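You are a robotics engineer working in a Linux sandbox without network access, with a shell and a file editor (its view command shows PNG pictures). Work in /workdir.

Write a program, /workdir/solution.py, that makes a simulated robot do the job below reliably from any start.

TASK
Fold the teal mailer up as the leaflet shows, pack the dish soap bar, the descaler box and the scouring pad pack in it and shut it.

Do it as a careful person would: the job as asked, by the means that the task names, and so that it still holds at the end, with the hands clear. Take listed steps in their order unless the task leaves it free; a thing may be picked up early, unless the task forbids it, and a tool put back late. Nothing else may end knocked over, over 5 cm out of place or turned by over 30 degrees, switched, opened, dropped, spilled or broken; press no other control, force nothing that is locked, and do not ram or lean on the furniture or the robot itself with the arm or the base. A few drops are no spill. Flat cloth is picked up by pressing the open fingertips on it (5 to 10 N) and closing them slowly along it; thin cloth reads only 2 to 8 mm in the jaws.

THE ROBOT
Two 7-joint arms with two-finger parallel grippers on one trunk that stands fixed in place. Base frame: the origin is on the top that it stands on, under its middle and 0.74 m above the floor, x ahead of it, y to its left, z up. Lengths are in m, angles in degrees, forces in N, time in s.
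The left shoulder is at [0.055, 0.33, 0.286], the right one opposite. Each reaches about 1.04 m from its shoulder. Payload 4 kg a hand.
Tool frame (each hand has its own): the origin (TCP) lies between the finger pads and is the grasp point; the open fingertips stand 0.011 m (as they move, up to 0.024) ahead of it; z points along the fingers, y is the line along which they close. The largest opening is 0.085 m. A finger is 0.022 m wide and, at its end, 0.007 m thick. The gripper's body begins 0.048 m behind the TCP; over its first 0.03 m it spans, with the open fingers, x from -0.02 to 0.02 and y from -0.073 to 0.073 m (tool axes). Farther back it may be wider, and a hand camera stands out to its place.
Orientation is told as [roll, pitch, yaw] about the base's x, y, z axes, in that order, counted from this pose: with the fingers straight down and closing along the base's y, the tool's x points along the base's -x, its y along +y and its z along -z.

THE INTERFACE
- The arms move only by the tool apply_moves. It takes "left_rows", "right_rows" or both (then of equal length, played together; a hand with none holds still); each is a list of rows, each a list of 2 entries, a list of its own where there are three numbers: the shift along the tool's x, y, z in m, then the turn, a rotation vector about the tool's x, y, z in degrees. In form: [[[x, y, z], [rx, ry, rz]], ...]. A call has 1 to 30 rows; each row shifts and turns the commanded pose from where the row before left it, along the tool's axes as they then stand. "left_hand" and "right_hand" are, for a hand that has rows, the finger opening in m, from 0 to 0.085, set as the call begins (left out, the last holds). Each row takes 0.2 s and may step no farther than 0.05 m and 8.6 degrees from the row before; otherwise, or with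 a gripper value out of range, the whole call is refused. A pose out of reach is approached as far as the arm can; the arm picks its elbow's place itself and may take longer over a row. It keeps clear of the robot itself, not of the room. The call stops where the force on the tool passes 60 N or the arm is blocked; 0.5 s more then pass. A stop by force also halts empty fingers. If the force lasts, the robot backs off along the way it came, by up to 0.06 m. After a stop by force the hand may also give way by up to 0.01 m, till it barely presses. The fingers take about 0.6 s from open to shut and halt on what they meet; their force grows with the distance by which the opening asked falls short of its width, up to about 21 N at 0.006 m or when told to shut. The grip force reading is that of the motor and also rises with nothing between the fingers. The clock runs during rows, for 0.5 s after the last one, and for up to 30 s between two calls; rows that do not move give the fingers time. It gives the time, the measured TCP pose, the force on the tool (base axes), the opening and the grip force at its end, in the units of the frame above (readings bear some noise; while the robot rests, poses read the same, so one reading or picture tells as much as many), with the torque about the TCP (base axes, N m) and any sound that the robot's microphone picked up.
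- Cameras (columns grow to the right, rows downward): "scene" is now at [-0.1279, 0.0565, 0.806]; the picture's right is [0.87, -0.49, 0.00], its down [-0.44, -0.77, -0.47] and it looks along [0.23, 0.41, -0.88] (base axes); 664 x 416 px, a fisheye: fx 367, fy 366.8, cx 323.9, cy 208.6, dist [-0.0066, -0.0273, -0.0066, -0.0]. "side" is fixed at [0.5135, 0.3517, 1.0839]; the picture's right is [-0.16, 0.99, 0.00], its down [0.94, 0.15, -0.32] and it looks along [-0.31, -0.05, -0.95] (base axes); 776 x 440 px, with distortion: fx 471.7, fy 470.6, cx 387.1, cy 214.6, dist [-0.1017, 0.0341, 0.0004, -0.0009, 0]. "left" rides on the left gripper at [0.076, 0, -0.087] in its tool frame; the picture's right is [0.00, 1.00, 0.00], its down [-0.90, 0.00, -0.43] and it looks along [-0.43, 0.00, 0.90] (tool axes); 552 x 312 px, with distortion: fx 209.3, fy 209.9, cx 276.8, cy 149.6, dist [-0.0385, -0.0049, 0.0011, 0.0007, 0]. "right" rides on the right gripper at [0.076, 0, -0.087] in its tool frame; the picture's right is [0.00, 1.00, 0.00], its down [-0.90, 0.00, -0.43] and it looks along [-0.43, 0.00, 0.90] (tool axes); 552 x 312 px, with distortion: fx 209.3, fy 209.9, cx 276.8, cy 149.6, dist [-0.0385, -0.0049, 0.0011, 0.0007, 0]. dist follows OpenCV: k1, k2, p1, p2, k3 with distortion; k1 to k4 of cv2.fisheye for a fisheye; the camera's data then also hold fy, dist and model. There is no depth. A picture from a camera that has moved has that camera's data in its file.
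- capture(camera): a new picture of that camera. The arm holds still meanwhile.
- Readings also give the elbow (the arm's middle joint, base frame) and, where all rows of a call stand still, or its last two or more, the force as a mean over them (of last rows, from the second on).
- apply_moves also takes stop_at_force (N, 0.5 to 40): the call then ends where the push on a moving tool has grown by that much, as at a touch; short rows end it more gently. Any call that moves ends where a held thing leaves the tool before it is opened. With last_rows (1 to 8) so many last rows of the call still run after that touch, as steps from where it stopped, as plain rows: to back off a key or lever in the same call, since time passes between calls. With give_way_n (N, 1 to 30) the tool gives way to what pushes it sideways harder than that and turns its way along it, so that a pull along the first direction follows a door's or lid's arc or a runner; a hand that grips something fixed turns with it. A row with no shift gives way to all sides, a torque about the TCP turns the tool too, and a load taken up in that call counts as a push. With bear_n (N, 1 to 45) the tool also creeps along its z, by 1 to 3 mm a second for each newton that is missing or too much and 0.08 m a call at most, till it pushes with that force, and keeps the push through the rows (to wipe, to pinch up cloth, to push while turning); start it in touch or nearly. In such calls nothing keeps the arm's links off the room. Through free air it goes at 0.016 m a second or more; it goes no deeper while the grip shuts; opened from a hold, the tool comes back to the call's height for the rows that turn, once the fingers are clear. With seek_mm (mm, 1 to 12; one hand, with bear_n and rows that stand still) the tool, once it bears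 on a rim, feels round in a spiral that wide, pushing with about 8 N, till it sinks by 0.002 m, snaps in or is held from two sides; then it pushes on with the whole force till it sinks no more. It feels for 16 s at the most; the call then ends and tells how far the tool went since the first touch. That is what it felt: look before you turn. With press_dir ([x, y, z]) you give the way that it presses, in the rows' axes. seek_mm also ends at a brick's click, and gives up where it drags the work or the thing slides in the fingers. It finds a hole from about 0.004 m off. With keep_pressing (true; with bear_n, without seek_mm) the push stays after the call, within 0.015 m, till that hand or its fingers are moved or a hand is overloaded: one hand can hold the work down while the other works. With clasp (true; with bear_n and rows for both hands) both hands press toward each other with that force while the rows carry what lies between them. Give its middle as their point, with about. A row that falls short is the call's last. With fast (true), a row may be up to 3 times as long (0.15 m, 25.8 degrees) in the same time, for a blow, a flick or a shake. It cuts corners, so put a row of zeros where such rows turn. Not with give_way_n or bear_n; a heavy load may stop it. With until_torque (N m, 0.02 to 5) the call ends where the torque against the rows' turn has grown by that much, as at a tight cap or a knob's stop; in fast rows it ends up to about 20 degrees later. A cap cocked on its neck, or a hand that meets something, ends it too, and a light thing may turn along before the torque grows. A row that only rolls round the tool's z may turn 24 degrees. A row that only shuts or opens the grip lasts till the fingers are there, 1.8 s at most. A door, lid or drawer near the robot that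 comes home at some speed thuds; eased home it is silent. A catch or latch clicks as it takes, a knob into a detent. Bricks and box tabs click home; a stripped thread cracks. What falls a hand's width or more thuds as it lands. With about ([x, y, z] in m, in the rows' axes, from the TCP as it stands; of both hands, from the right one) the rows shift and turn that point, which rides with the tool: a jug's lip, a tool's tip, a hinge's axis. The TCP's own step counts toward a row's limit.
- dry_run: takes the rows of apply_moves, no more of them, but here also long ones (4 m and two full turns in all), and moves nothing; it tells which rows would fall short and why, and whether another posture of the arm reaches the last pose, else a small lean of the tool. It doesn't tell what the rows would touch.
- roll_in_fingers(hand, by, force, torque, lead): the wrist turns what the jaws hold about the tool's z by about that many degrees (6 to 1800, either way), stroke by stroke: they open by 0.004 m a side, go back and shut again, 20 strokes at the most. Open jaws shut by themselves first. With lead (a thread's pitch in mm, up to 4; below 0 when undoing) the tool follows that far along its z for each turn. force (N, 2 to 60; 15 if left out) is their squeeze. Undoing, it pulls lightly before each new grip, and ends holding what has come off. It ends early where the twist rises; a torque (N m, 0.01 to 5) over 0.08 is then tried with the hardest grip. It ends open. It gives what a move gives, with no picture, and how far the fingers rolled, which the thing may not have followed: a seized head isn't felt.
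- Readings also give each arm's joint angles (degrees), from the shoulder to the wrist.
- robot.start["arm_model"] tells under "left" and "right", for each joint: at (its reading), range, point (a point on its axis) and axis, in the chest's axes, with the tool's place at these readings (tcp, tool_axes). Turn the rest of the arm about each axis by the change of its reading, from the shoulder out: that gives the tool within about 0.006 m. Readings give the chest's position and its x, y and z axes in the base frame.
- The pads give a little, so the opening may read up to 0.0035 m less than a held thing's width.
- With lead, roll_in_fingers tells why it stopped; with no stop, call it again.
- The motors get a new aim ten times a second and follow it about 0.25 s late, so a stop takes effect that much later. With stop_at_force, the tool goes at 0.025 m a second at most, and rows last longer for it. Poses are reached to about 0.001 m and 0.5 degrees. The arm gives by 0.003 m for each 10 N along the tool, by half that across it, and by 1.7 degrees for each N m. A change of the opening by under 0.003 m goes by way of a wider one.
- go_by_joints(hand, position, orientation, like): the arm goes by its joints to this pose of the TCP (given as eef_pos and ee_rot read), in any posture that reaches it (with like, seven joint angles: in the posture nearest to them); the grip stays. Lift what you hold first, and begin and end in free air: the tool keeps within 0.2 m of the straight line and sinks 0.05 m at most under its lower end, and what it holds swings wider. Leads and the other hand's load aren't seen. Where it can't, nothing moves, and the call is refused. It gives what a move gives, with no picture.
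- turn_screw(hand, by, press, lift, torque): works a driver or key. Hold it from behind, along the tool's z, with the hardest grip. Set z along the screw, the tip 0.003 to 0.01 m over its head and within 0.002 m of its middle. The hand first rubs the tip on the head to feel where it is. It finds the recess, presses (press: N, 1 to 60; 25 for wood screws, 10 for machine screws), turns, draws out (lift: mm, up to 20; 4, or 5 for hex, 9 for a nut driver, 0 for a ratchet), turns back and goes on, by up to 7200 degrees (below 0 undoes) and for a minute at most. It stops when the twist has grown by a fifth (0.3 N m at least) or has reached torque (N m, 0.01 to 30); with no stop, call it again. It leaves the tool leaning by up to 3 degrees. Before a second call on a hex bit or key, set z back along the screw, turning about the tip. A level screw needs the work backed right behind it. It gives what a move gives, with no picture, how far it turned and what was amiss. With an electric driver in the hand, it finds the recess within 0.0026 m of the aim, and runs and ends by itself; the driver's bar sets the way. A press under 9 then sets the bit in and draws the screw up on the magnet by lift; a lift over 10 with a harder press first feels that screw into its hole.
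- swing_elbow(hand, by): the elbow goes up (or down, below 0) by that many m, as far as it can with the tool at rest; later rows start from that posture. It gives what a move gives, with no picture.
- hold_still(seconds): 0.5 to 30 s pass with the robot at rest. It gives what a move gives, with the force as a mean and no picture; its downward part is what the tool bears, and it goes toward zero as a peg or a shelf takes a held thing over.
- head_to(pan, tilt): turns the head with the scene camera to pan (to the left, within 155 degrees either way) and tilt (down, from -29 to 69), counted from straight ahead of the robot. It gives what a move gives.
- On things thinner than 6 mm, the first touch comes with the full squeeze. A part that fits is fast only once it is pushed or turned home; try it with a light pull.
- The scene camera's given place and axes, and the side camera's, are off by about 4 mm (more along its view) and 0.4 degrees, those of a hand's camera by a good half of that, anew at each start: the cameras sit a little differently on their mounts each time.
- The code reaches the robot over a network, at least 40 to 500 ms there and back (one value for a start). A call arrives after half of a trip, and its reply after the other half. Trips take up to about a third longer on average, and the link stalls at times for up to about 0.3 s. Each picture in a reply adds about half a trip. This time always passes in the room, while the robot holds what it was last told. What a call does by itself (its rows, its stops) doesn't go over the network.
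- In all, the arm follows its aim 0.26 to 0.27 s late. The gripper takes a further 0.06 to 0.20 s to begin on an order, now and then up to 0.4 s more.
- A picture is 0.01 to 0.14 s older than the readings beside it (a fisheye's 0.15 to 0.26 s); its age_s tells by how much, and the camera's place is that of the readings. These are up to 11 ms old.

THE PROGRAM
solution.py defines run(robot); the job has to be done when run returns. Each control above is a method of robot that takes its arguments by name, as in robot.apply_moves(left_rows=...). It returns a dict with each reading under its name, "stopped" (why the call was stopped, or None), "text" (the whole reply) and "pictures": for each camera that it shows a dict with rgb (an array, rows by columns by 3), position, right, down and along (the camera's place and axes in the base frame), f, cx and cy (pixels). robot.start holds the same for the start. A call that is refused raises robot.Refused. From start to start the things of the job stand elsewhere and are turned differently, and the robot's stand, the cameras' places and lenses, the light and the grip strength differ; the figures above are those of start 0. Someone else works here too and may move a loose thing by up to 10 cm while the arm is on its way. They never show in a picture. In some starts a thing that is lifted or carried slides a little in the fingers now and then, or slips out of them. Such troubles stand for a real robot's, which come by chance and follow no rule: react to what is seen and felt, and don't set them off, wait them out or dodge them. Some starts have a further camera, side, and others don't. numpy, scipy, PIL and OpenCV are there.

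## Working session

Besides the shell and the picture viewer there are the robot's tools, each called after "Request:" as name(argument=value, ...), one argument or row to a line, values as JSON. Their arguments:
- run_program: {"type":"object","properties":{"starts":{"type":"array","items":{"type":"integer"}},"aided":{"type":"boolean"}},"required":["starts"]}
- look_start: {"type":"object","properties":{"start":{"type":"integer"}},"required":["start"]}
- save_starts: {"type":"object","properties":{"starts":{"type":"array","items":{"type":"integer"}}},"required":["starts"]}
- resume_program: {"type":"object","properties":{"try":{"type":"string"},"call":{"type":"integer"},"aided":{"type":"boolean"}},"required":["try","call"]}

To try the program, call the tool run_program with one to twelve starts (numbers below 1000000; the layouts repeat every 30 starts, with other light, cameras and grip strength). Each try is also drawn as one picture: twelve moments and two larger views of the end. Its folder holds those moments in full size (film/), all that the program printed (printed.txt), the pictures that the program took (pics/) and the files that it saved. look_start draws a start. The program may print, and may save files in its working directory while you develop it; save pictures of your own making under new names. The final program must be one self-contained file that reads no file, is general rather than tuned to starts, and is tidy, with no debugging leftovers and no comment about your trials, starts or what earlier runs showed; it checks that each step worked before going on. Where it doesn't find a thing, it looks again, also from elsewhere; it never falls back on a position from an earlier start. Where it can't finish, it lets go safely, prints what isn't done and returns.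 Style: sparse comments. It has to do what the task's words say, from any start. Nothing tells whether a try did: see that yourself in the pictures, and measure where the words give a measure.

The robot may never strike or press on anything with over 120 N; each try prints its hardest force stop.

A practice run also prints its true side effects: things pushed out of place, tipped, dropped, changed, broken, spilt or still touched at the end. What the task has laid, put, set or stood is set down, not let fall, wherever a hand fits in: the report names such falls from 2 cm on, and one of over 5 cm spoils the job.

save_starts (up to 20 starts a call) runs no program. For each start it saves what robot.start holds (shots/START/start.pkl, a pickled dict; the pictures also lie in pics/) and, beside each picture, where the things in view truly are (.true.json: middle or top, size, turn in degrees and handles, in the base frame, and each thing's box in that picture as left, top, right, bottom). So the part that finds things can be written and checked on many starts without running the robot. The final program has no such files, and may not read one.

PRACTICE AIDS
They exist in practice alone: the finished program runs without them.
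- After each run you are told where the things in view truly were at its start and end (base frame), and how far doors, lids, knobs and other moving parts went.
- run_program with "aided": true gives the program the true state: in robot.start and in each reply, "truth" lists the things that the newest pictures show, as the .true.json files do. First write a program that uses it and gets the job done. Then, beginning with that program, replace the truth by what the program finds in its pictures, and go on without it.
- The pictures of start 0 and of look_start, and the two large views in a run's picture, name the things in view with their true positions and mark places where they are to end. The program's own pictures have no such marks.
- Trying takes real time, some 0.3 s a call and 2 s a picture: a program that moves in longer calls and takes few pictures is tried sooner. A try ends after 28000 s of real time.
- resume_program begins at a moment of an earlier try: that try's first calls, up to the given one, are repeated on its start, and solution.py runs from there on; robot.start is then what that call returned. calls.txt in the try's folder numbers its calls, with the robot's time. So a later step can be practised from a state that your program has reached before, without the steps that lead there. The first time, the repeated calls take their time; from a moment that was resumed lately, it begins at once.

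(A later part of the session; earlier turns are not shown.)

```bash
cd /workdir && ls . src dev runs && wc -l src/*.py dev/*.py
```

```text
.:
dev
pics
runs
shots
solution.py
src
src_v1
start0
v

dev:
aid.py
cam.py
e0.py
e1.py
e10.py
e11.py
e12.py
e13.py
e14.py
e15.py
e16.py
e17.py
e18.py
e19.py
e2.py
e20.py
e21.py
e22.py
e23.py
e24.py
e25.py
e26.py
e27.py
e28.py
e29.py
e3.py
e30.py
e4.py
e5.py
e6.py
e7.py
e8.py
e9.py
fake.py
film.py
kin.py
lay.py
lg
lib0.py
lib1.py
log
mk
old_aid.py
old_core.py
pics.py
rd.py
steps.py
summ.py
times.py

runs:
003_start3
004_start3
005_start20
006_start20
007_start3
008_start3
009_start3
010_start3
011_start3
012_start3
013_start20
014_start20
015_start20
016_start20
017_start20
018_start20
019_start20
020_start20
021_start20
022_start20
023_start20
024_start20
025_start20
026_start20
027_start20
028_start20
029_start20
030_start20
031_start20
032_start20
033_start20
034_start20
035_start20
036_start20
037_start20
038_start20
039_start20
040_start20
041_start20
042_start20
043_start20
044_start20
045_start20
046_start20
047_start20
048_start20
049_start20
050_start20
051_start20
052_start20
053_start20
054_start0
054_start16
054_start26
054_start8
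055_start20
056_start20
057_start20
058_start20
059_start11
059_start17
059_start19
059_start25
059_start3
059_start8

src:
a_core.py
b_plan.py
c_steps.py
   449 src/a_core.py
   311 src/b_plan.py
   423 src/c_steps.py
   110 dev/aid.py
    35 dev/cam.py
     3 dev/e0.py
    15 dev/e1.py
    18 dev/e10.py
    18 dev/e11.py
    26 dev/e12.py
    14 dev/e13.py
    16 dev/e14.py
    14 dev/e15.py
    12 dev/e16.py
    13 dev/e17.py
    14 dev/e18.py
     8 dev/e19.py
    20 dev/e2.py
     6 dev/e20.py
     8 dev/e21.py
     8 dev/e22.py
    10 dev/e23.py
     7 dev/e24.py
     5 dev/e25.py
     9 dev/e26.py
     9 dev/e27.py
     6 dev/e28.py
     9 dev/e29.py
    12 dev/e3.py
     5 dev/e30.py
    32 dev/e4.py
     9 dev/e5.py
    17 dev/e6.py
    12 dev/e7.py
    18 dev/e8.py
    14 dev/e9.py
    45 dev/fake.py
     3 dev/film.py
    32 dev/kin.py
    22 dev/lay.py
    91 dev/lib0.py
    66 dev/lib1.py
    50 dev/old_aid.py
   343 dev/old_core.py
    19 dev/pics.py
    10 dev/rd.py
    37 dev/steps.py
     9 dev/summ.py
     7 dev/times.py
  2449 total
```

```bash
cd /workdir && cat src/a_core.py
```

```text
"""Folds the teal mailer, packs the three goods into it and shuts it."""
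import cv2
import numpy as np
from scipy.ndimage import uniform_filter1d
from scipy.optimize import least_squares
from scipy.spatial import cKDTree
from scipy.spatial.transform import Rotation

HANDS = ("left", "right")
UP = np.array([0.0, 0.0, 1.0])
DOWNWARD = np.diag([-1.0, 1.0, -1.0])
TIP = 0.024


class Trouble(Exception):
    """A step could not be done."""


class NoRoom(Trouble):
    pass


def sin(a):
    return np.sin(np.radians(a))


def cos(a):
    return np.cos(np.radians(a))


def wrap(a):
    return (a + 180) % 360 - 180


def heading(v):
    return np.degrees(np.arctan2(v[..., 1], v[..., 0]))


def norm(v):
    return np.linalg.norm(v, axis=-1)


def unit(v):
    v = np.asarray(v, float)
    return v / np.maximum(norm(v), 1e-12)[..., None]


def vec(*parts):
    return np.stack(np.broadcast_arrays(*parts), -1).astype(float)


def rot(vector):
    vector = np.asarray(vector, float)
    return Rotation.from_rotvec(vector.reshape(-1, 3), degrees=True).as_matrix().reshape(*vector.shape, 3)


def frame(origin, axes=np.eye(3)):
    origin = np.asarray(origin, float)
    T = np.zeros(np.broadcast_shapes(origin.shape[:-1], axes.shape[:-2]) + (4, 4))
    T[..., :3, :3], T[..., :3, 3], T[..., 3, 3] = axes, origin, 1
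    return T


def lying(place):
    place = np.asarray(place, float)
    return frame(place * [1, 1, 0], rot(place * [0, 0, 1]))


def apply(T, points):
    return np.asarray(points) @ np.swapaxes(T[..., :3, :3], -1, -2) + T[..., None, :3, 3]


def turn_between(a, b):
    return Rotation.from_matrix(a[:3, :3].T @ b[:3, :3]).as_rotvec(degrees=True)


def between(a, b, step, angle=6):
    shift, turn = (b - a)[:3, 3], turn_between(a, b)
    n = int(np.ceil(max(norm(shift) / step, norm(turn) / angle, 1)))
    t = np.arange(1, n + 1)[:, None] / n
    return frame(a[:3, 3] + shift * t, a[:3, :3] @ rot(turn * t))


def hand_at(point, lean=(0, 0), camera=0, by=(0, 0, TIP)):
    """The pose with the tool's point `by` on a point (mm), the wrist leaning so and the camera on that side."""
    lean = np.asarray(lean, float)
    R = rot(vec(-lean[..., 1], lean[..., 0], 0)) @ rot(vec(0, 0, np.add(camera, 180))) @ DOWNWARD
    return frame(np.asarray(point) / 1000 - R @ by, R)


def poke(point, normal, lean, camera):
    """The pose in which the shut fingertips touch a face with this outward normal."""
    pose = hand_at(point, lean, camera)
    return frame(normal * (np.abs(normal @ pose[:3, :2]) @ [0.011, 0.0065])) @ pose


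def other(hand):
    return HANDS[hand == "left"]


# ---------------------------------------------------------------- the mailer
# Flat blank in mm: u to the right, v towards the lid. name: parent, hinge point, hinge axis, outline.

def blank():
    def band(u, v0, v1):
        return [(-u, v0), (u, v0), (u, v1), (-u, v1)]

    panels = {
        "base": (None, (0, 0), (1, 0), band(93.4, -52.5, 52.5)),
        "front": ("base", (0, -52.5), (-1, 0), band(90, -125, -52.5)),
        "back": ("base", (0, 52.5), (1, 0), band(90, 52.5, 125)),
        "lid": ("back", (0, 125), (1, 0), band(82, 125, 227)),
        "tuck": ("lid", (0, 227), (1, 0), band(80, 227, 292)),
    }
    ear = [(90, 56), (136.6, 56), (136.6, 107), (113, 121.5), (90, 121.5)]
    halves = {
        "front ear": ("front", 90, [(u, -v) for u, v in ear[::-1]]),
        "back ear": ("back", 90, ear),
        "wing": ("lid", 82, [(82, 128), (120, 143), (144, 172), (144, 198), (120, 218), (82, 225)]),
        "side": ("base", 93.4, [(93.4, -53.5), (166.3, -53.5), (166.3, 53.5), (93.4, 53.5)]),
        "top": ("side", 166.3, [(166.3, -53.5), (173.1, -53.5), (173.1, 53.5), (166.3, 53.5)]),
        "inner": ("top", 173.1, [(173.1, -49), (243, -46.5), (243, 46.5), (173.1, 49)]),
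    }
    for s in (1, -1):
        for name, (parent, hinge, outline) in halves.items():
            panels[name, s] = ((parent, s) if parent in halves else parent, (s * hinge, 0), (0, -s),
                               [(s * u, v) for u, v in outline[::s]])
    return panels


def scatter(outline, step=18):
    corners = np.array(outline, np.float32)
    rim = [a + (b - a) * t for a, b in zip(corners, np.roll(corners, -1, 0))
           for t in np.arange(0, 1, 1 / np.ceil(norm(b - a) / step))]
    (u0, v0), (u1, v1) = corners.min(0), corners.max(0)
    inside = [(u, v) for u in np.arange(u0, u1, step) for v in np.arange(v0, v1, step)
              if cv2.pointPolygonTest(corners, (float(u), float(v)), True) > step / 3]
    return np.array(rim + inside)


PANELS = blank()
SPOTS = {name: scatter(panel[3]) for name, panel in PANELS.items()}


class Mailer:
    """Where the mailer lies and how far each crease is bent."""

    def __init__(self, place, folds=None):
        self.place = np.array(place, float)
        self.folds = dict.fromkeys(PANELS, 0.0) | (folds or {})
        self.frame = lying(self.place)
        self.axes = self.frame[:3, :3]

    def bent(self, folds):
        return Mailer(self.place, self.folds | folds)

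    def moved(self, place):
        return Mailer(place, self.folds)

    def at(self, u, v, z):
        return self.frame[:3, 3] + self.axes @ [u, v, z] / 1000

    def local(self, point):
        return (point - self.frame[:3, 3]) @ self.axes * 1000

    def frames(self):
        frames = {None: self.frame @ frame([0, 0, 0.0015])}
        for name, (parent, hinge, axis, _) in PANELS.items():
            bend, hinge = rot(np.r_[axis, 0] * self.folds[name]), np.r_[hinge, 0] / 1000
            frames[name] = frames[parent] @ frame(hinge - bend @ hinge, bend)
        return frames

    def cloud(self, names=PANELS, above=0.008):
        frames = self.frames()
        points = np.vstack([apply(frames[n], vec(*SPOTS[n].T, 0) / 1000) for n in names])
        return points[points[:, 2] > above]

    def distance(self, place):
        return norm((self.place - place)[..., :2]) + 0.002 * np.abs(wrap(self.place[2] - place[..., 2]))


GOODS = {"dish soap bar": (0.085, 0.046, 0.017), "descaler box": (0.095, 0.045, 0.016), "scouring pad pack": (0.09, 0.048, 0.016)}


class Thing:
    """A block that lies on the table."""

    def __init__(self, place, size):
        self.place, self.size = np.array(place, float), np.array(size, float)

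    def cloud(self):
        spots = vec(*np.meshgrid(np.linspace(-0.5, 0.5, 5), [-0.5, 0, 0.5], [0.1, 1])).reshape(-1, 3)
        return apply(lying(self.place), spots * self.size)


# ---------------------------------------------------------------- the arms, as chains of spheres

SHOULDER = {"left": np.array([0.06, 0.33, 0.286]), "right": np.array([0.06, -0.33, 0.286])}
UPPER_ARM, FOREARM, WRIST = 0.421, 0.314, 0.31
SENSE = {"left": np.ones(7), "right": np.array([-1, 1, -1, 1, -1, 1, -1])}
STOPS = np.array([165, 120, 165, 141, 165, 112, 165])
HAND = np.array([[0, 0, 0.014, 0.011], [0, 0, -0.008, 0.014], [0, 0.015, -0.035, 0.02], [0, -0.015, -0.035, 0.02],
                 [0, 0.045, -0.07, 0.026], [0, -0.045, -0.07, 0.026], [0, 0, -0.085, 0.04], [0.078, 0, -0.1, 0.034],
                 [0.05, 0, -0.18, 0.04]] + [[0, 0, -z, 0.047] for z in (0.12, 0.17, 0.22, 0.27, WRIST)])
RADII = np.r_[HAND[:, 3], [0.05] * 9]
COLUMNS = {"left": (0.06, 0.33, 0, 0.27, 0.048), "right": (0.06, -0.33, 0, 0.27, 0.048),
           "foot": (0, 0, 0, 0.08, 0.05), "mast": (-0.02, 0, 0, 0.75, 0.04), "head": (0, 0, 0.82, 0.82, 0.13)}


def clearance(centres, spheres):
    """For each pose, the gap between the arm's spheres and other spheres."""
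    square = (centres ** 2).sum(-1)[..., None] - 2 * centres @ np.swapaxes(spheres[..., :3], -1, -2)
    square += (spheres[..., None, :, :3] ** 2).sum(-1)
    gaps = (np.sqrt(np.maximum(square, 0)) - spheres[..., None, :, 3]).min(-1)
    return (gaps - RADII[:centres.shape[-2]]).min(-1)


def clearance_to_points(centres, points, first=0):
    if not len(points):
        return np.ones(centres.shape[:-2])
    gaps = cKDTree(points).query(centres[..., first:, :], distance_upper_bound=0.25)[0]
    return (np.minimum(gaps, 0.25) - RADII[first:centres.shape[-2]]).min(-1)


def posture(hand, path):
    """Joint angles along a path, with the elbow up and the wrist flipped only where it would near its stops."""
    R = path[..., :3, :3]
    to_wrist = path[..., :3, 3] - WRIST * R[..., 2] - SHOULDER[hand]
    reach = np.clip(norm(to_wrist), 0.11, 0.734)
    pan = heading(to_wrist)
    bend = np.degrees(np.arccos((reach ** 2 - UPPER_ARM ** 2 - FOREARM ** 2) / (2 * UPPER_ARM * FOREARM)))
    dip = np.degrees(np.arccos(unit(to_wrist)[..., 2]) - np.arcsin(FOREARM * sin(bend) / reach))
    fore, across = vec(cos(pan) * sin(dip + bend), sin(pan) * sin(dip + bend), cos(dip + bend)), vec(-sin(pan), cos(pan), 0)
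    M = np.stack([np.cross(across, fore), across, fore], -2) @ R
    raw = heading(M[..., :, 2])
    twist = np.unwrap(raw, period=180)
    roll = np.unwrap(raw - twist - heading(M[..., 2, :]), period=360)
    nod = np.degrees(np.arccos(np.clip(M[..., 2, 2], -1, 1))) * cos(twist - raw)

    def centred(a):
        return a - 360 * np.round((a.max(-1) + a.min(-1)) / 720)[..., None]

    one, two = (vec(-pan, dip, 0, bend, centred(twist + flip), nod * cos(flip), centred(roll + flip)) for flip in (0, 180))
    strain = [(np.abs(q[..., 4::2]) - [20, 0]).max((-1, -2), keepdims=True, initial=150) + (q[..., -1:, 5:6] < 0) for q in (one, two)]
    return np.where(strain[0] <= strain[1], one, two)


def arm_centres(hand, pose, elbow):
    grip = apply(pose, HAND[:, :3])
    wrist = grip[..., -1, :]
    links = ([wrist + (elbow - wrist) * t for t in (0.2, 0.4, 0.6, 0.8, 1)]
             + [elbow + (SHOULDER[hand] - elbow) * t for t in (0.15, 0.3, 0.45, 0.6)])
    return np.concatenate([grip, np.stack(links, -2)], -2)


def forward(hand, joints):
    """The tool's pose and the elbow at these joint angles."""
    q = np.moveaxis(np.asarray(joints, float), -1, 0)
    upper = rot(vec(0, 0, -q[0])) @ rot(vec(0, q[1], 0))
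    fore = upper @ rot(vec(0, 0, q[2])) @ rot(vec(0, q[3], 0))
    tool = fore @ rot(vec(0, 0, q[4])) @ rot(vec(0, q[5], 0)) @ rot(vec(0, 0, q[6] + 180))
    elbow = SHOULDER[hand] + UPPER_ARM * upper[..., 2]
    return frame(elbow + FOREARM * fore[..., 2] + WRIST * tool[..., 2], tool), elbow


def arm_at(hand, joints):
    return arm_centres(hand, *forward(hand, joints))


def own_room(hand, centres):
    x, y, z = np.moveaxis(centres, -1, 0).astype(np.float32, order="C")
    gaps = [(z - RADII)[..., 4:].min(-1) + 0.01]
    for name, (a, b, low, high, radius) in COLUMNS.items():
        gap = np.sqrt((x - a) ** 2 + (y - b) ** 2 + (z - z.clip(low, high)) ** 2) - RADII
        gaps.append(gap[..., :len(HAND) if name == hand else None].min(-1) - radius - 0.03 * (name == other(hand)))
    return np.min(gaps, 0)


def arm_shape(hand, path):
    """Sphere centres of the arm along a path, and how much room (m) it has to its limits in each pose."""
    q = posture(hand, path)
    elbow = SHOULDER[hand] + UPPER_ARM * vec(cos(q[..., 0]) * sin(q[..., 1]), -sin(q[..., 0]) * sin(q[..., 1]), cos(q[..., 1]))
    centres = arm_centres(hand, path, elbow)
    reach = norm(centres[..., len(HAND) - 1, :] - SHOULDER[hand])
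    spare = ([185, 115, 165] - np.abs(q[..., 4:])).min(-1)
    return centres, np.min([reach - 0.25, 0.725 - reach, spare * 0.002, own_room(hand, centres)], 0)


def as_spheres(centres):
    return vec(*np.moveaxis(centres, -1, 0), RADII[:centres.shape[-2]])


class Arms:
    """Moves the two arms by absolute poses."""

    def __init__(self, robot):
        self.robot, self.reading = robot, robot.start
        self.aim = {hand: self.pose(hand) for hand in HANDS}
        self.asked = {hand: self.opening(hand) for hand in HANDS}

    def pose(self, hand):
        R = Rotation.from_euler("xyz", self.reading[hand + "_ee_rot"], degrees=True).as_matrix()
        return frame(self.reading[hand + "_eef_pos"], R @ DOWNWARD)

    def joints(self, hand):
        return SENSE[hand] * self.reading[hand + "_joint angles"]

    def spheres(self, hand):
        return as_spheres(arm_centres(hand, self.pose(hand), np.array(self.reading[hand + "_elbow"])))

    def force(self, hand):
        return np.array(self.reading.get(hand + "_mean force", self.reading[hand + "_wrist_force"]))

    def opening(self, hand):
        return self.reading[hand + "_gripper_width"]

    def holds(self, hand):
        return self.opening(hand) > self.asked[hand] + 0.0015

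    def play(self, hand, path, grip=None, **options):
        """Plays one pose a row. Tells whether it ran to the end."""
        holding = self.holds(hand) and grip is None
        if grip is not None:
            self.asked[hand] = options[hand + "_hand"] = float(grip)
        while len(path):
            part = np.array(path[:30])
            rows = [[((b - a)[:3, 3] @ a[:3, :3]).tolist(), turn_between(a, b).tolist()]
                    for a, b in zip([self.aim[hand], *part], part)]
            self.reading = self.robot.apply_moves(**{hand + "_rows": rows}, **options)
            options.pop(hand + "_hand", None)
            stopped, pose = self.reading["stopped"], self.pose(hand)
            short = max(norm((pose - part[-1])[:3, 3]) / 0.015, norm(turn_between(pose, part[-1])) / 8) > 1
            short = short and norm(self.force(hand)) < 5 and "bear_n" not in options
            self.aim[hand] = pose if stopped or short or "bear_n" in options else part[-1]
            if not stopped:
                if short:
                    raise Trouble(f"the {hand} arm fell short of its aim")
                path = path[30:]
            elif "left the tool" in stopped and not holding:
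                path = path[norm((part - pose)[:, :3, 3]).argmin() + 1:]
            elif "as much as was asked" in stopped:
                return False
            else:
                raise Trouble(stopped)
        return True

    def follow(self, hand, stations, step=0.012, angle=6, grip=None, **options):
        stations = [self.aim[hand]] + list(stations)
        path = [pose for a, b in zip(stations, stations[1:]) for pose in between(a, b, step, angle)]
        return self.play(hand, path, grip, **options)

    def shift(self, hand, by, step=0.012, **options):
        return self.follow(hand, [frame(by) @ self.aim[hand]], step, **options)

    def back_off(self, hand, distance):
        self.shift(hand, -distance * self.aim[hand][:3, 2], 0.02)

    def wait(self, hand, rows=4, grip=None, **options):
        self.play(hand, [self.aim[hand]] * rows, grip, **options)

    def feel(self, hand, by, force=3, step=0.001):
        """Tells whether the hand touched something on this way."""
        return not self.shift(hand, by, step, stop_at_force=force)

    def swing(self, hand, joints, pose=None, splits=2):
        """Goes by the joints; a refused leg is halved, and at last followed in rows."""
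        pose = forward(hand, joints)[0] if pose is None else pose
        angles = Rotation.from_matrix(pose[:3, :3] @ DOWNWARD).as_euler("xyz", degrees=True)
        try:
            self.reading = self.robot.go_by_joints(hand=hand, position=pose[:3, 3].tolist(),
                                                   orientation=angles.tolist(), like=(SENSE[hand] * joints).tolist())
        except self.robot.Refused:
            if not splits:
                return self.follow(hand, [*forward(hand, np.linspace(self.joints(hand), joints, 6))[0][1:-1], pose], 0.03, 8)
            self.swing(hand, (self.joints(hand) + joints) / 2, None, splits - 1)
            return self.swing(hand, joints, pose, splits - 1)
        self.aim[hand] = self.pose(hand) if self.reading["stopped"] else pose
        if self.reading["stopped"]:
            raise Trouble(self.reading["stopped"])

    def gaps(self, hand, centres, points):
        return np.stack([clearance(centres, self.spheres(other(hand))), clearance_to_points(centres, points),
                         centres[..., 0, 2] - 0.03, own_room(hand, centres) + 0.015], -1)

    def way_out(self, hand, pose, points):
        """A pose in free air that a straight move joins to this one."""
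        ways = unit([UP, -pose[:3, 2]] + [[cos(a), sin(a), z] for a in range(0, 360, 30) for z in (0.25, 1, 2.5)])
        lengths = np.arange(0, 0.2, 0.015)
        poses = frame(ways[:, None] * lengths[:, None]) @ pose
        centres, room = arm_shape(hand, poses)
        gaps = np.minimum(np.concatenate([self.gaps(hand, centres, points), room[..., None] + 0.06], -1), 0.07)
        squeeze = np.maximum.accumulate(np.maximum(np.minimum(gaps[:, :1], 0.02) - gaps, 0).max(-1), 1)
        return poses.reshape(-1, 4, 4)[np.argmax(gaps.min(-1) - 5 * squeeze - 0.05 * lengths)]

    def ease(self, hand):
        """Takes a downward push off."""
        for _ in range(4):
            push = self.force(hand)[2]
            if push < 4:
                break
            self.aim[hand] = self.pose(hand)
            self.shift(hand, UP * min(0.0004 * push + 0.002, 0.014), 0.007)
            self.aim[hand] = self.pose(hand)

    def leave(self, hand, points):
        self.ease(hand)
        self.follow(hand, [self.way_out(hand, self.aim[hand], points)], 0.03)

    def travel(self, hand, path, points):
        """Goes round the other arm, the mast and these points to free air before a path, in a posture that suits it."""
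        self.leave(hand, points)
        if self.opening(hand) > 0.01:
            self.wait(hand, 1, 0)
        entry = self.way_out(hand, path[0], points)
        start, end = self.joints(hand), posture(hand, np.array([entry, *path]))[0]
        wanted = np.minimum(self.gaps(hand, arm_at(hand, [start, end]), points).min(0) - 0.005, [0.03, 0.06, 0.03, 0.03])

        def lack(vias):
            stops = np.array([start, *vias, end])
            legs = arm_at(hand, np.linspace(stops[:-1], stops[1:], 20))
            tips = legs[..., 0, :]
            return max((wanted - self.gaps(hand, legs, points)).max(), (tips[[0, -1]].min(0) - tips)[..., 2].max() - 0.04,
                       norm(tips - np.linspace(tips[0], tips[-1], 20)).max() - 0.17)

        rng = np.random.default_rng(0)
        best = lack([]), []
        for count in (1, 2, 2, 3, 3):
            vias = np.linspace(start, end, count + 2)[1:-1]
            least = lack(vias)
            for _ in range(120):
                if best[0] <= 0:
                    break
                trial = np.clip(vias + rng.normal(0, rng.choice([4, 10, 20]), vias.shape), -STOPS, STOPS)
                least, vias = min((least, vias), (lack(trial), trial), key=lambda way: way[0])
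                best = min(best, (least, vias), key=lambda way: way[0])
        if best[0] > 0.02:
            raise Trouble(f"no free way for the {hand} arm")
        for a, b in zip([start, *best[1]], [*best[1], end]):
            line = np.linspace(a, b, 21)[1:]
            need = np.cumsum(np.abs(b - a).max() / 20 / np.interp(self.gaps(hand, arm_at(hand, line), points)[:, 1], [0.04, 0.2], [18, 90]))
            legs = int(np.ceil(need[-1]))
            for via in line[np.searchsorted(need, need[-1] * np.arange(1, legs) / legs)]:
                self.swing(hand, via)
            self.swing(hand, b, entry if b is end else None)
        self.follow(hand, [entry] * 2, 0.025)

    def approach(self, hand, pose, grip=None):
        way = (self.aim[hand] - pose)[:3, 3]
        self.follow(hand, [self.aim[hand]] * (2 if grip else 0) + [frame(way * t) @ pose for t in (0.2, 0.06, 0)], 0.025, grip=grip)
```

```bash
cd /workdir && cat src/b_plan.py
```

```text
# ---------------------------------------------------------------- where to work

ORIGIN = (0, 0, 0)
POSTS = np.array([[0, 0, 0], [0.06, 0.33, 0], [0.06, -0.33, 0]])
HANDLES = np.array([hand_at((u, -52.5, 38), (lean, 0), camera)
                    for u, lean in ((-45, -28), (-45, 0), (45, 0), (45, 28)) for camera in (0, 180)])
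GRIPS = [(hand, hold) for hand in HANDS for hold in HANDLES]
MOVES = [(axis, way) for axis in (1, 2, 3) for way in (1, -1)]
REGRIP = 25


def pointing(points):
    leans = [(0, 0)] + [(lean * cos(a), lean * sin(a)) for lean in (18, 36) for a in range(0, 360, 45)]
    choices = [(point, lean, camera) for point in points for lean in leans for camera in range(0, 360, 90)]
    return hand_at(*map(np.array, zip(*choices)))


def pressing(points, shapes):
    """Ways to hold the mailer down on one of these points, clear of it in all these shapes."""
    holds, swept = pointing(points), np.vstack([Mailer(ORIGIN, folds).cloud() for folds in shapes])
    return holds[clearance_to_points(apply(holds, HAND[:, :3]), swept) > 0.008]


def thinned(path, count=7):
    return path[np.union1d(np.linspace(0, len(path) - 1, count).round().astype(int), path[:, 2, 3].argmin())]


def cramped(room):
    return np.where(room > 0, 2500 * np.maximum(0.025 - room, 0), np.inf)


def spread(cost, toll):
    """Least cost of sliding the mailer to each place of a grid, for each hand and grip."""
    while True:
        nearer = np.min([np.roll(cost, way, axis) for axis, way in MOVES], 0)
        better = np.minimum(cost, np.minimum(nearer, cost.min(0) + REGRIP) + toll)
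        if (better == cost).all():
            return cost
        cost = better


def legs_to(cost, node):
    """The cheapest way to a node as (grip, cells) legs."""
    legs = [(node[0], [node[1:]])]
    while True:
        nearer = min((tuple((node + way * np.eye(4, dtype=int)[axis]) % cost.shape) for axis, way in MOVES),
                     key=cost.__getitem__)
        regripped = (cost[(slice(None), *node[1:])].argmin(), *node[1:])
        if min(cost[nearer], cost[regripped] + REGRIP) >= cost[node]:
            return [leg for leg in legs if len(leg[1]) > 1]
        node = nearer if cost[nearer] <= cost[regripped] + REGRIP else regripped
        if node[0] != legs[0][0]:
            legs.insert(0, (node[0], []))
        legs[0][1].insert(0, node[1:])


class Bench:
    """Keeps track of what lies where, and brings the mailer and the hands into place for a step."""

    def __init__(self, robot):
        self.robot, self.arms = robot, Arms(robot)
        self.mailer = self.table = self.holder = self.hold = self.worker = None
        self.things, self.packed, self.failed, self.walls = {}, {}, [], np.zeros((0, 3))

    def clutter(self, but=None):
        return np.vstack([self.walls] + [thing.cloud() for name, thing in self.things.items() if name != but])

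    def obstacles(self, but=None):
        return np.vstack([self.mailer.cloud(), self.clutter(but)])

    def on_table(self, points):
        return -(points[..., :2] @ self.table[:, :2].T + self.table[:, 2]).max(-1)

    def beyond(self, points):
        return points[..., :2] @ self.table[0, :2] + self.table[0, 2]

    def make_way(self, hand, spheres):
        """Takes an idle arm clear of these spheres."""
        arms, points = self.arms, self.obstacles()
        if clearance(arms.spheres(hand)[:, :3], spheres) > 0.075:
            return
        side = np.sign(SHOULDER[hand][1])
        spots = np.array([(x, side * y, z) for x in (250, 350, 450, 550) for y in range(50, 700, 100) for z in (250, 380)])
        poses = hand_at(spots, (0, 0), heading(spots / 1000 - SHOULDER[hand]))[:, None]
        centres, room = (x[:, 0] for x in arm_shape(hand, poses))
        gaps = np.min([clearance(centres, np.vstack([spheres, arms.spheres(other(hand))])),
                       clearance_to_points(centres, points)], 0)
        merit = np.minimum(gaps, 0.15) - 0.1 * norm(poses[:, 0, :3, 3] - arms.pose(hand)[:3, 3])
        arms.travel(hand, poses[np.argmax(np.where(room > 0.02, merit, -9))], points)

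    def stand_back(self, hand):
        """Points a hand's camera at the mailer, and gets the free arms out of the head's line of sight."""
        arms, points = self.arms, self.obstacles()
        poses = (self.mailer.frame @ pointing([(0, 30, 40)]) @ frame([0, 0, -0.25]))[:, None]
        sight = np.linspace([*self.mailer.at(0, 30, 60), 0.12], [0, 0, 0.8, 0], 12)
        if self.holder is None:
            self.make_way(other(hand), sight)
        centres, room = (x[:, 0] for x in arm_shape(hand, poses))
        room = np.min([room, clearance(centres, arms.spheres(other(hand))) - 0.02, clearance_to_points(centres, points) - 0.03], 0)
        cost = cramped(room) - 1000 * np.minimum(clearance(centres, sight), 0.04) + np.abs(posture(hand, poses)[:, 0] - arms.joints(hand)).max(-1) / 4
        arms.travel(hand, poses[cost.argmin()], points)

    def come(self, hand, path, but=None):
        if self.holder == hand:
            self.let_go()
        if self.holder is None:
            self.make_way(other(hand), as_spheres(arm_shape(hand, thinned(path))[0]).reshape(-1, 4))
        self.worker = hand
        self.arms.travel(hand, path, self.obstacles(but))

    def confirm(self):
        expected = self.mailer
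        self.see()
        if self.holder and norm((self.mailer.frame @ self.hold - self.arms.pose(self.holder))[:3, 3]) > 0.012:
            self.hold = np.linalg.inv(self.mailer.frame) @ self.arms.pose(self.holder)
        if self.mailer.distance(expected.place) > 0.03:
            raise Trouble("the mailer is not where it was")

    def reach(self, hand, path, grip=0):
        """Brings a hand to the start of a path in the mailer's frame."""
        self.come(hand, self.mailer.frame @ path)
        self.confirm()
        self.arms.approach(hand, self.mailer.frame @ path[0], grip)

    def trace(self, hand, path, *pace, **options):
        return self.arms.follow(hand, self.mailer.frame @ path, *pace, **options)

    def release(self, hand):
        arms = self.arms
        if arms.holds(hand):
            if arms.opening(hand) > 0.03:
                arms.feel(hand, -arms.aim[hand][2, 3] * UP, 3, 0.004)
            arms.wait(hand, 3, np.clip(arms.opening(hand) + 0.015, 0.04, 0.085))
            arms.ease(hand)
            arms.back_off(hand, 0.062)
        arms.leave(hand, self.obstacles())

    def let_go(self):
        hand, self.holder, self.hold = self.holder, None, None
        if hand:
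            self.release(hand)

    def grip_card(self, hand):
        self.arms.wait(hand, 4, 0)
        if not 0.0015 < self.arms.opening(hand) < 0.006:
            raise Trouble("the fingers did not get hold of the card")

    def pinch(self, hand, path, aside=(0, 0, 0)):
        """Takes hold of card from its edge; aside is where that edge may be off the grip's plane."""
        above = frame(aside) @ path[0] @ frame([[0, 0, -0.058], [0, 0, -0.015]])
        self.reach(hand, np.vstack([above, path]), 0.075)
        self.trace(hand, [above[1], path[0]])
        self.grip_card(hand)

    def take_handle(self, hand, hold, places):
        if self.holder != hand or not np.allclose(self.hold, hold):
            self.let_go()
            self.pinch(hand, np.linalg.inv(self.mailer.frame) @ lying(places) @ hold, (0, -0.011, 0))
            self.holder, self.hold = hand, hold
            self.mailer = self.mailer.bent({"front": 90})

    def hold_down(self, hand, hold):
        self.let_go()
        self.reach(hand, frame([0.008 * UP]) @ hold)
        self.holder, self.hold = hand, hold
        self.arms.wait(hand, 10, bear_n=30, keep_pressing=True, press_dir=(-hold[2, :3]).tolist())
        if self.arms.force(hand)[2] < 15:
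            raise Trouble("the hand does not bear on the mailer")

    def carry(self, hand, hold, places):
        places = vec(*places.T[:2], np.unwrap(places[:, 2], period=360))
        places = np.vstack([places[:1]] * 2 + [places] + [places[-1:]] * 2).repeat(3, 0)
        places = np.vstack([places[0], uniform_filter1d(places, 9, axis=0)[5:-4]])
        if self.holder != hand:
            self.let_go()
        some = thinned(places, 12)
        swept = np.vstack([self.mailer.moved(place).cloud()[::3] for place in some])
        self.make_way(other(hand), np.vstack([as_spheres(arm_shape(hand, lying(some) @ hold)[0]).reshape(-1, 4), vec(*swept.T, 0)]))
        self.take_handle(hand, hold, places)
        self.arms.follow(hand, lying(places) @ hold, 0.02, 8)
        self.mailer = self.mailer.moved(places[-1])
        self.arms.wait(hand, 2, 0.008)
        self.grip_card(hand)

    def drag(self, place):
        """Slides the flat blank under a fingertip. It follows only in part."""
        arms, way = self.arms, (place - self.mailer.place) * [1, 1, 0]
        way = unit(way) * min(1.4 * norm(way), 0.11)
        holds = frame(-0.02 * unit(way) @ self.mailer.axes) @ pointing([(0, 20, 11)])
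        paths = frame([0 * way, way]) @ self.mailer.frame @ holds[:, None]
        cost = np.array([cramped(arm_shape(hand, paths)[1].min(-1)) + 20 * holds[:, 2, 2] for hand in HANDS])
        h, i = np.unravel_index(cost.argmin(), cost.shape)
        self.let_go()
        self.reach(HANDS[h], holds[i][None])
        arms.wait(HANDS[h], 8, bear_n=15, press_dir=(-holds[i, 2, :3]).tolist())
        arms.shift(HANDS[h], way, 0.004, bear_n=15, press_dir=(-holds[i, 2, :3]).tolist())
        self.stand_back(HANDS[h])
        self.see()

    def room_at(self, places, folds=None):
        """How far the mailer would be from other things, the robot's posts and the table's edge."""
        shape, into = self.mailer.bent(folds or {}).moved(ORIGIN), np.linalg.inv(lying(places))

        def gap(own, points):
            return cKDTree(own).query(apply(into, points), distance_upper_bound=0.1)[0].min(-1, initial=1)

        foot = apply(lying(places), [(u, v, 0) for u in (-0.08, 0.08) for v in (-0.025, 0.045)])
        return np.min([gap(shape.cloud(above=-1), self.clutter()) - 0.012, gap(shape.cloud() * [1, 1, 0], POSTS) - 0.065,
                       self.on_table(foot).min(-1)], 0)

    def free_places(self):
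        """A grid of places through the present one, and how much room the mailer has in each."""
        x, y, yaw = self.mailer.place
        xs, ys = (at + 0.025 * np.arange(min((low - at) // 0.025, -2), max((high - at) // 0.025, 2) + 1)
                  for at, low, high in ((x, 0.1, 0.5), (y, -0.48, 0.15)))
        places = vec(*np.meshgrid(xs, ys, yaw + np.arange(0, 360, 12), indexing="ij"))
        here = (np.abs(xs - x).argmin(), np.abs(ys - y).argmin(), 0)
        room = self.room_at(places)
        if room[here] < 0.005:
            beside = np.maximum(norm(places[..., :2] - [x, y]), 0.002 * np.abs(wrap(places[..., 2] - yaw)))
            room = np.maximum(room, np.minimum(room - room[here] - 0.2 * beside + 0.008, 0.005))
        room[[0, -1]] = room[:, [0, -1]] = -1
        return places, room, here

    def sliding_costs(self, flat):
        places, room, here = self.free_places()
        cost, toll = np.full((2, len(GRIPS)) + room.shape, np.inf, np.float32)
        for i, (hand, hold) in enumerate(GRIPS):
            cost[i][here] = 0 if self.holder == hand and np.allclose(self.hold, hold) else REGRIP
            if flat:
                toll[i, ..., 0] = 1 + cramped(room[..., 0]) / 20
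            else:
                poses = (lying(places[room > 0]) @ hold)[:, None]
                q = posture(hand, poses)
                spare = np.where((np.abs(q[..., 4]) < 120) & (q[..., 5] > 15), arm_shape(hand, poses)[1], -1)[:, 0]
                toll[i][room > 0] = 1 + cramped(np.minimum(spare, room[room > 0])) / 20
        return places, spread(cost, toll), here

    def arm_along(self, hand, path):
        """As arm_shape, but the fingertips may sink below the table's top only beyond its front edge."""
        centres, room = arm_shape(hand, path)
        tips = path[..., :3, 3] + TIP * path[..., :3, 2]
        return centres, np.where(tips[..., 2] < -0.004, np.minimum(room, 2 * (self.beyond(tips) - 0.022)), room)

    def set_up(self, stages, holds=None, suits=None, hands=HANDS, drags=0):
        """Slides the mailer to where a hand can follow one path of each stage while the other has one of the holds.

        Tells that hand, the number of its path in each stage, and the hold.
        """
        places, cost, here = self.sliding_costs(drags > 0)
        cells = np.argwhere(np.isfinite(cost.min(0)) & (suits(places) if suits else True))
        frames, fares = lying(places[tuple(cells.T)]), cost[(slice(None), *cells.T)] + 10 * (cells != here).any(-1)
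        dislike = sum(25 * (mailer.distance(places[tuple(cells.T)]) < 0.05) for mailer in self.failed[1:])
        if holds is HANDLES:
            fares = [fares[[grip[0] != hand for grip in GRIPS]] for hand in hands]
        else:
            fares = [fares.min(0, keepdims=True) * (cells != here).any(-1)] * len(hands)
        fares = np.array(fares) + dislike
        rough = [np.min([np.max([self.arm_along(hand, frames[:, None] @ thinned(path, 5))[1].min(-1) for path in stage], 0)
                         for stage in stages], 0) for hand in hands]
        bounds = np.min(fares, 1) + cramped(np.array(rough))
        least, best, clutter = np.inf, None, self.clutter()
        for h, c in zip(*np.unravel_index(np.argsort(bounds, None)[:1500], bounds.shape)):
            if bounds[h, c] >= least - 3:
                break
            hand = hands[h]
            shapes = [[self.arm_along(hand, frames[c] @ path) for path in stage] for stage in stages]
            picks = [np.argmax([min(spare.min(), 0.04) for _, spare in stage]) for stage in shapes]
            centres, spare = map(np.concatenate, zip(*(stage[i] for stage, i in zip(shapes, picks))))
            totals = fares[h][:, c] + cramped(min(spare.min(), clearance_to_points(centres, clutter).min() + 0.005))
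            if holds is not None and totals.min() < least:
                holding, spare = (x[:, 0] for x in arm_shape(other(hand), (frames[c] @ holds)[:, None]))
                spare = [spare, clearance(holding, as_spheres(centres[::2]).reshape(-1, 4)), clearance_to_points(holding, clutter),
                         self.on_table(holding[:, 0]) + np.where(holds[:, 2, 3] > 0.04, 1, -0.01)]
                totals = totals + cramped(np.min(spare, 0)) + 20 * (1 + holds[:, 2, 2])
            if totals.min() < least:
                least, best = totals.min(), (hand, picks, tuple(cells[c]), totals.argmin())
        if best is None:
            raise NoRoom("no place where the hands can do the step")
        hand, picks, cell, index = best
        if drags and cell != here:
            if drags == 1:
                raise Trouble("the blank does not follow the finger")
            self.drag(places[cell])
            return self.set_up(stages, holds, suits, hands, drags - 1)
        grip = HANDS.index(other(hand)) * len(HANDLES) + index if holds is HANDLES else cost[(slice(None), *cell)].argmin()
        for i, leg in legs_to(cost, (grip, *cell)):
            self.carry(*GRIPS[i], places[tuple(np.transpose(leg))])
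        if holds is HANDLES:
            self.take_handle(other(hand), holds[index], [self.mailer.place])
        return hand, picks, None if holds is None else holds[index]

    def haul_path(self, hand, starts, ends, but):
        """The lowest good way for a held thing from one of these poses to its partner, and that pair's number."""
        points, t = self.obstacles(but), np.linspace(0, 1, 25)[:, None]
        low = points[self.on_table(points) > 0]
        vias = vec(*np.meshgrid(np.arange(0.1, 0.75, 0.1), np.arange(-0.4, 0.65, 0.1)), 0).reshape(-1, 1, 3)
        ways = []
        for i, (a, b) in enumerate(zip(starts, ends)):
            line = (1 - t) ** 2 * a[:3, 3] + 2 * t * (1 - t) * vias + t ** 2 * b[:3, 3]
            below = np.where(norm(line[..., None, :2] - low[:, :2]) < 0.095, low[:, 2], 0).max(-1, initial=0)
            line[..., 2] = a[2, 3] + below + 0.015
            paths = frame(line, a[:3, :3] @ rot(turn_between(a, b) * t))
            centres, room = arm_shape(hand, paths)
            cost = (cramped(np.minimum(room, clearance_to_points(centres, points, 4)).min(-1)) + 300 * below.mean(-1)
                    + 30 * norm(np.diff(line, axis=1)).sum(-1) + 600 * np.maximum(0.06 - self.on_table(line), 0).mean(-1))
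            ways.append((cost.min() + 100 * (1 + a[2, 2]), i, np.array([a, *paths[cost.argmin()], b])))
        cost, i, path = min(ways, default=(np.inf, None, None))
        return (i, path) if cost < np.inf else (None, None)
```

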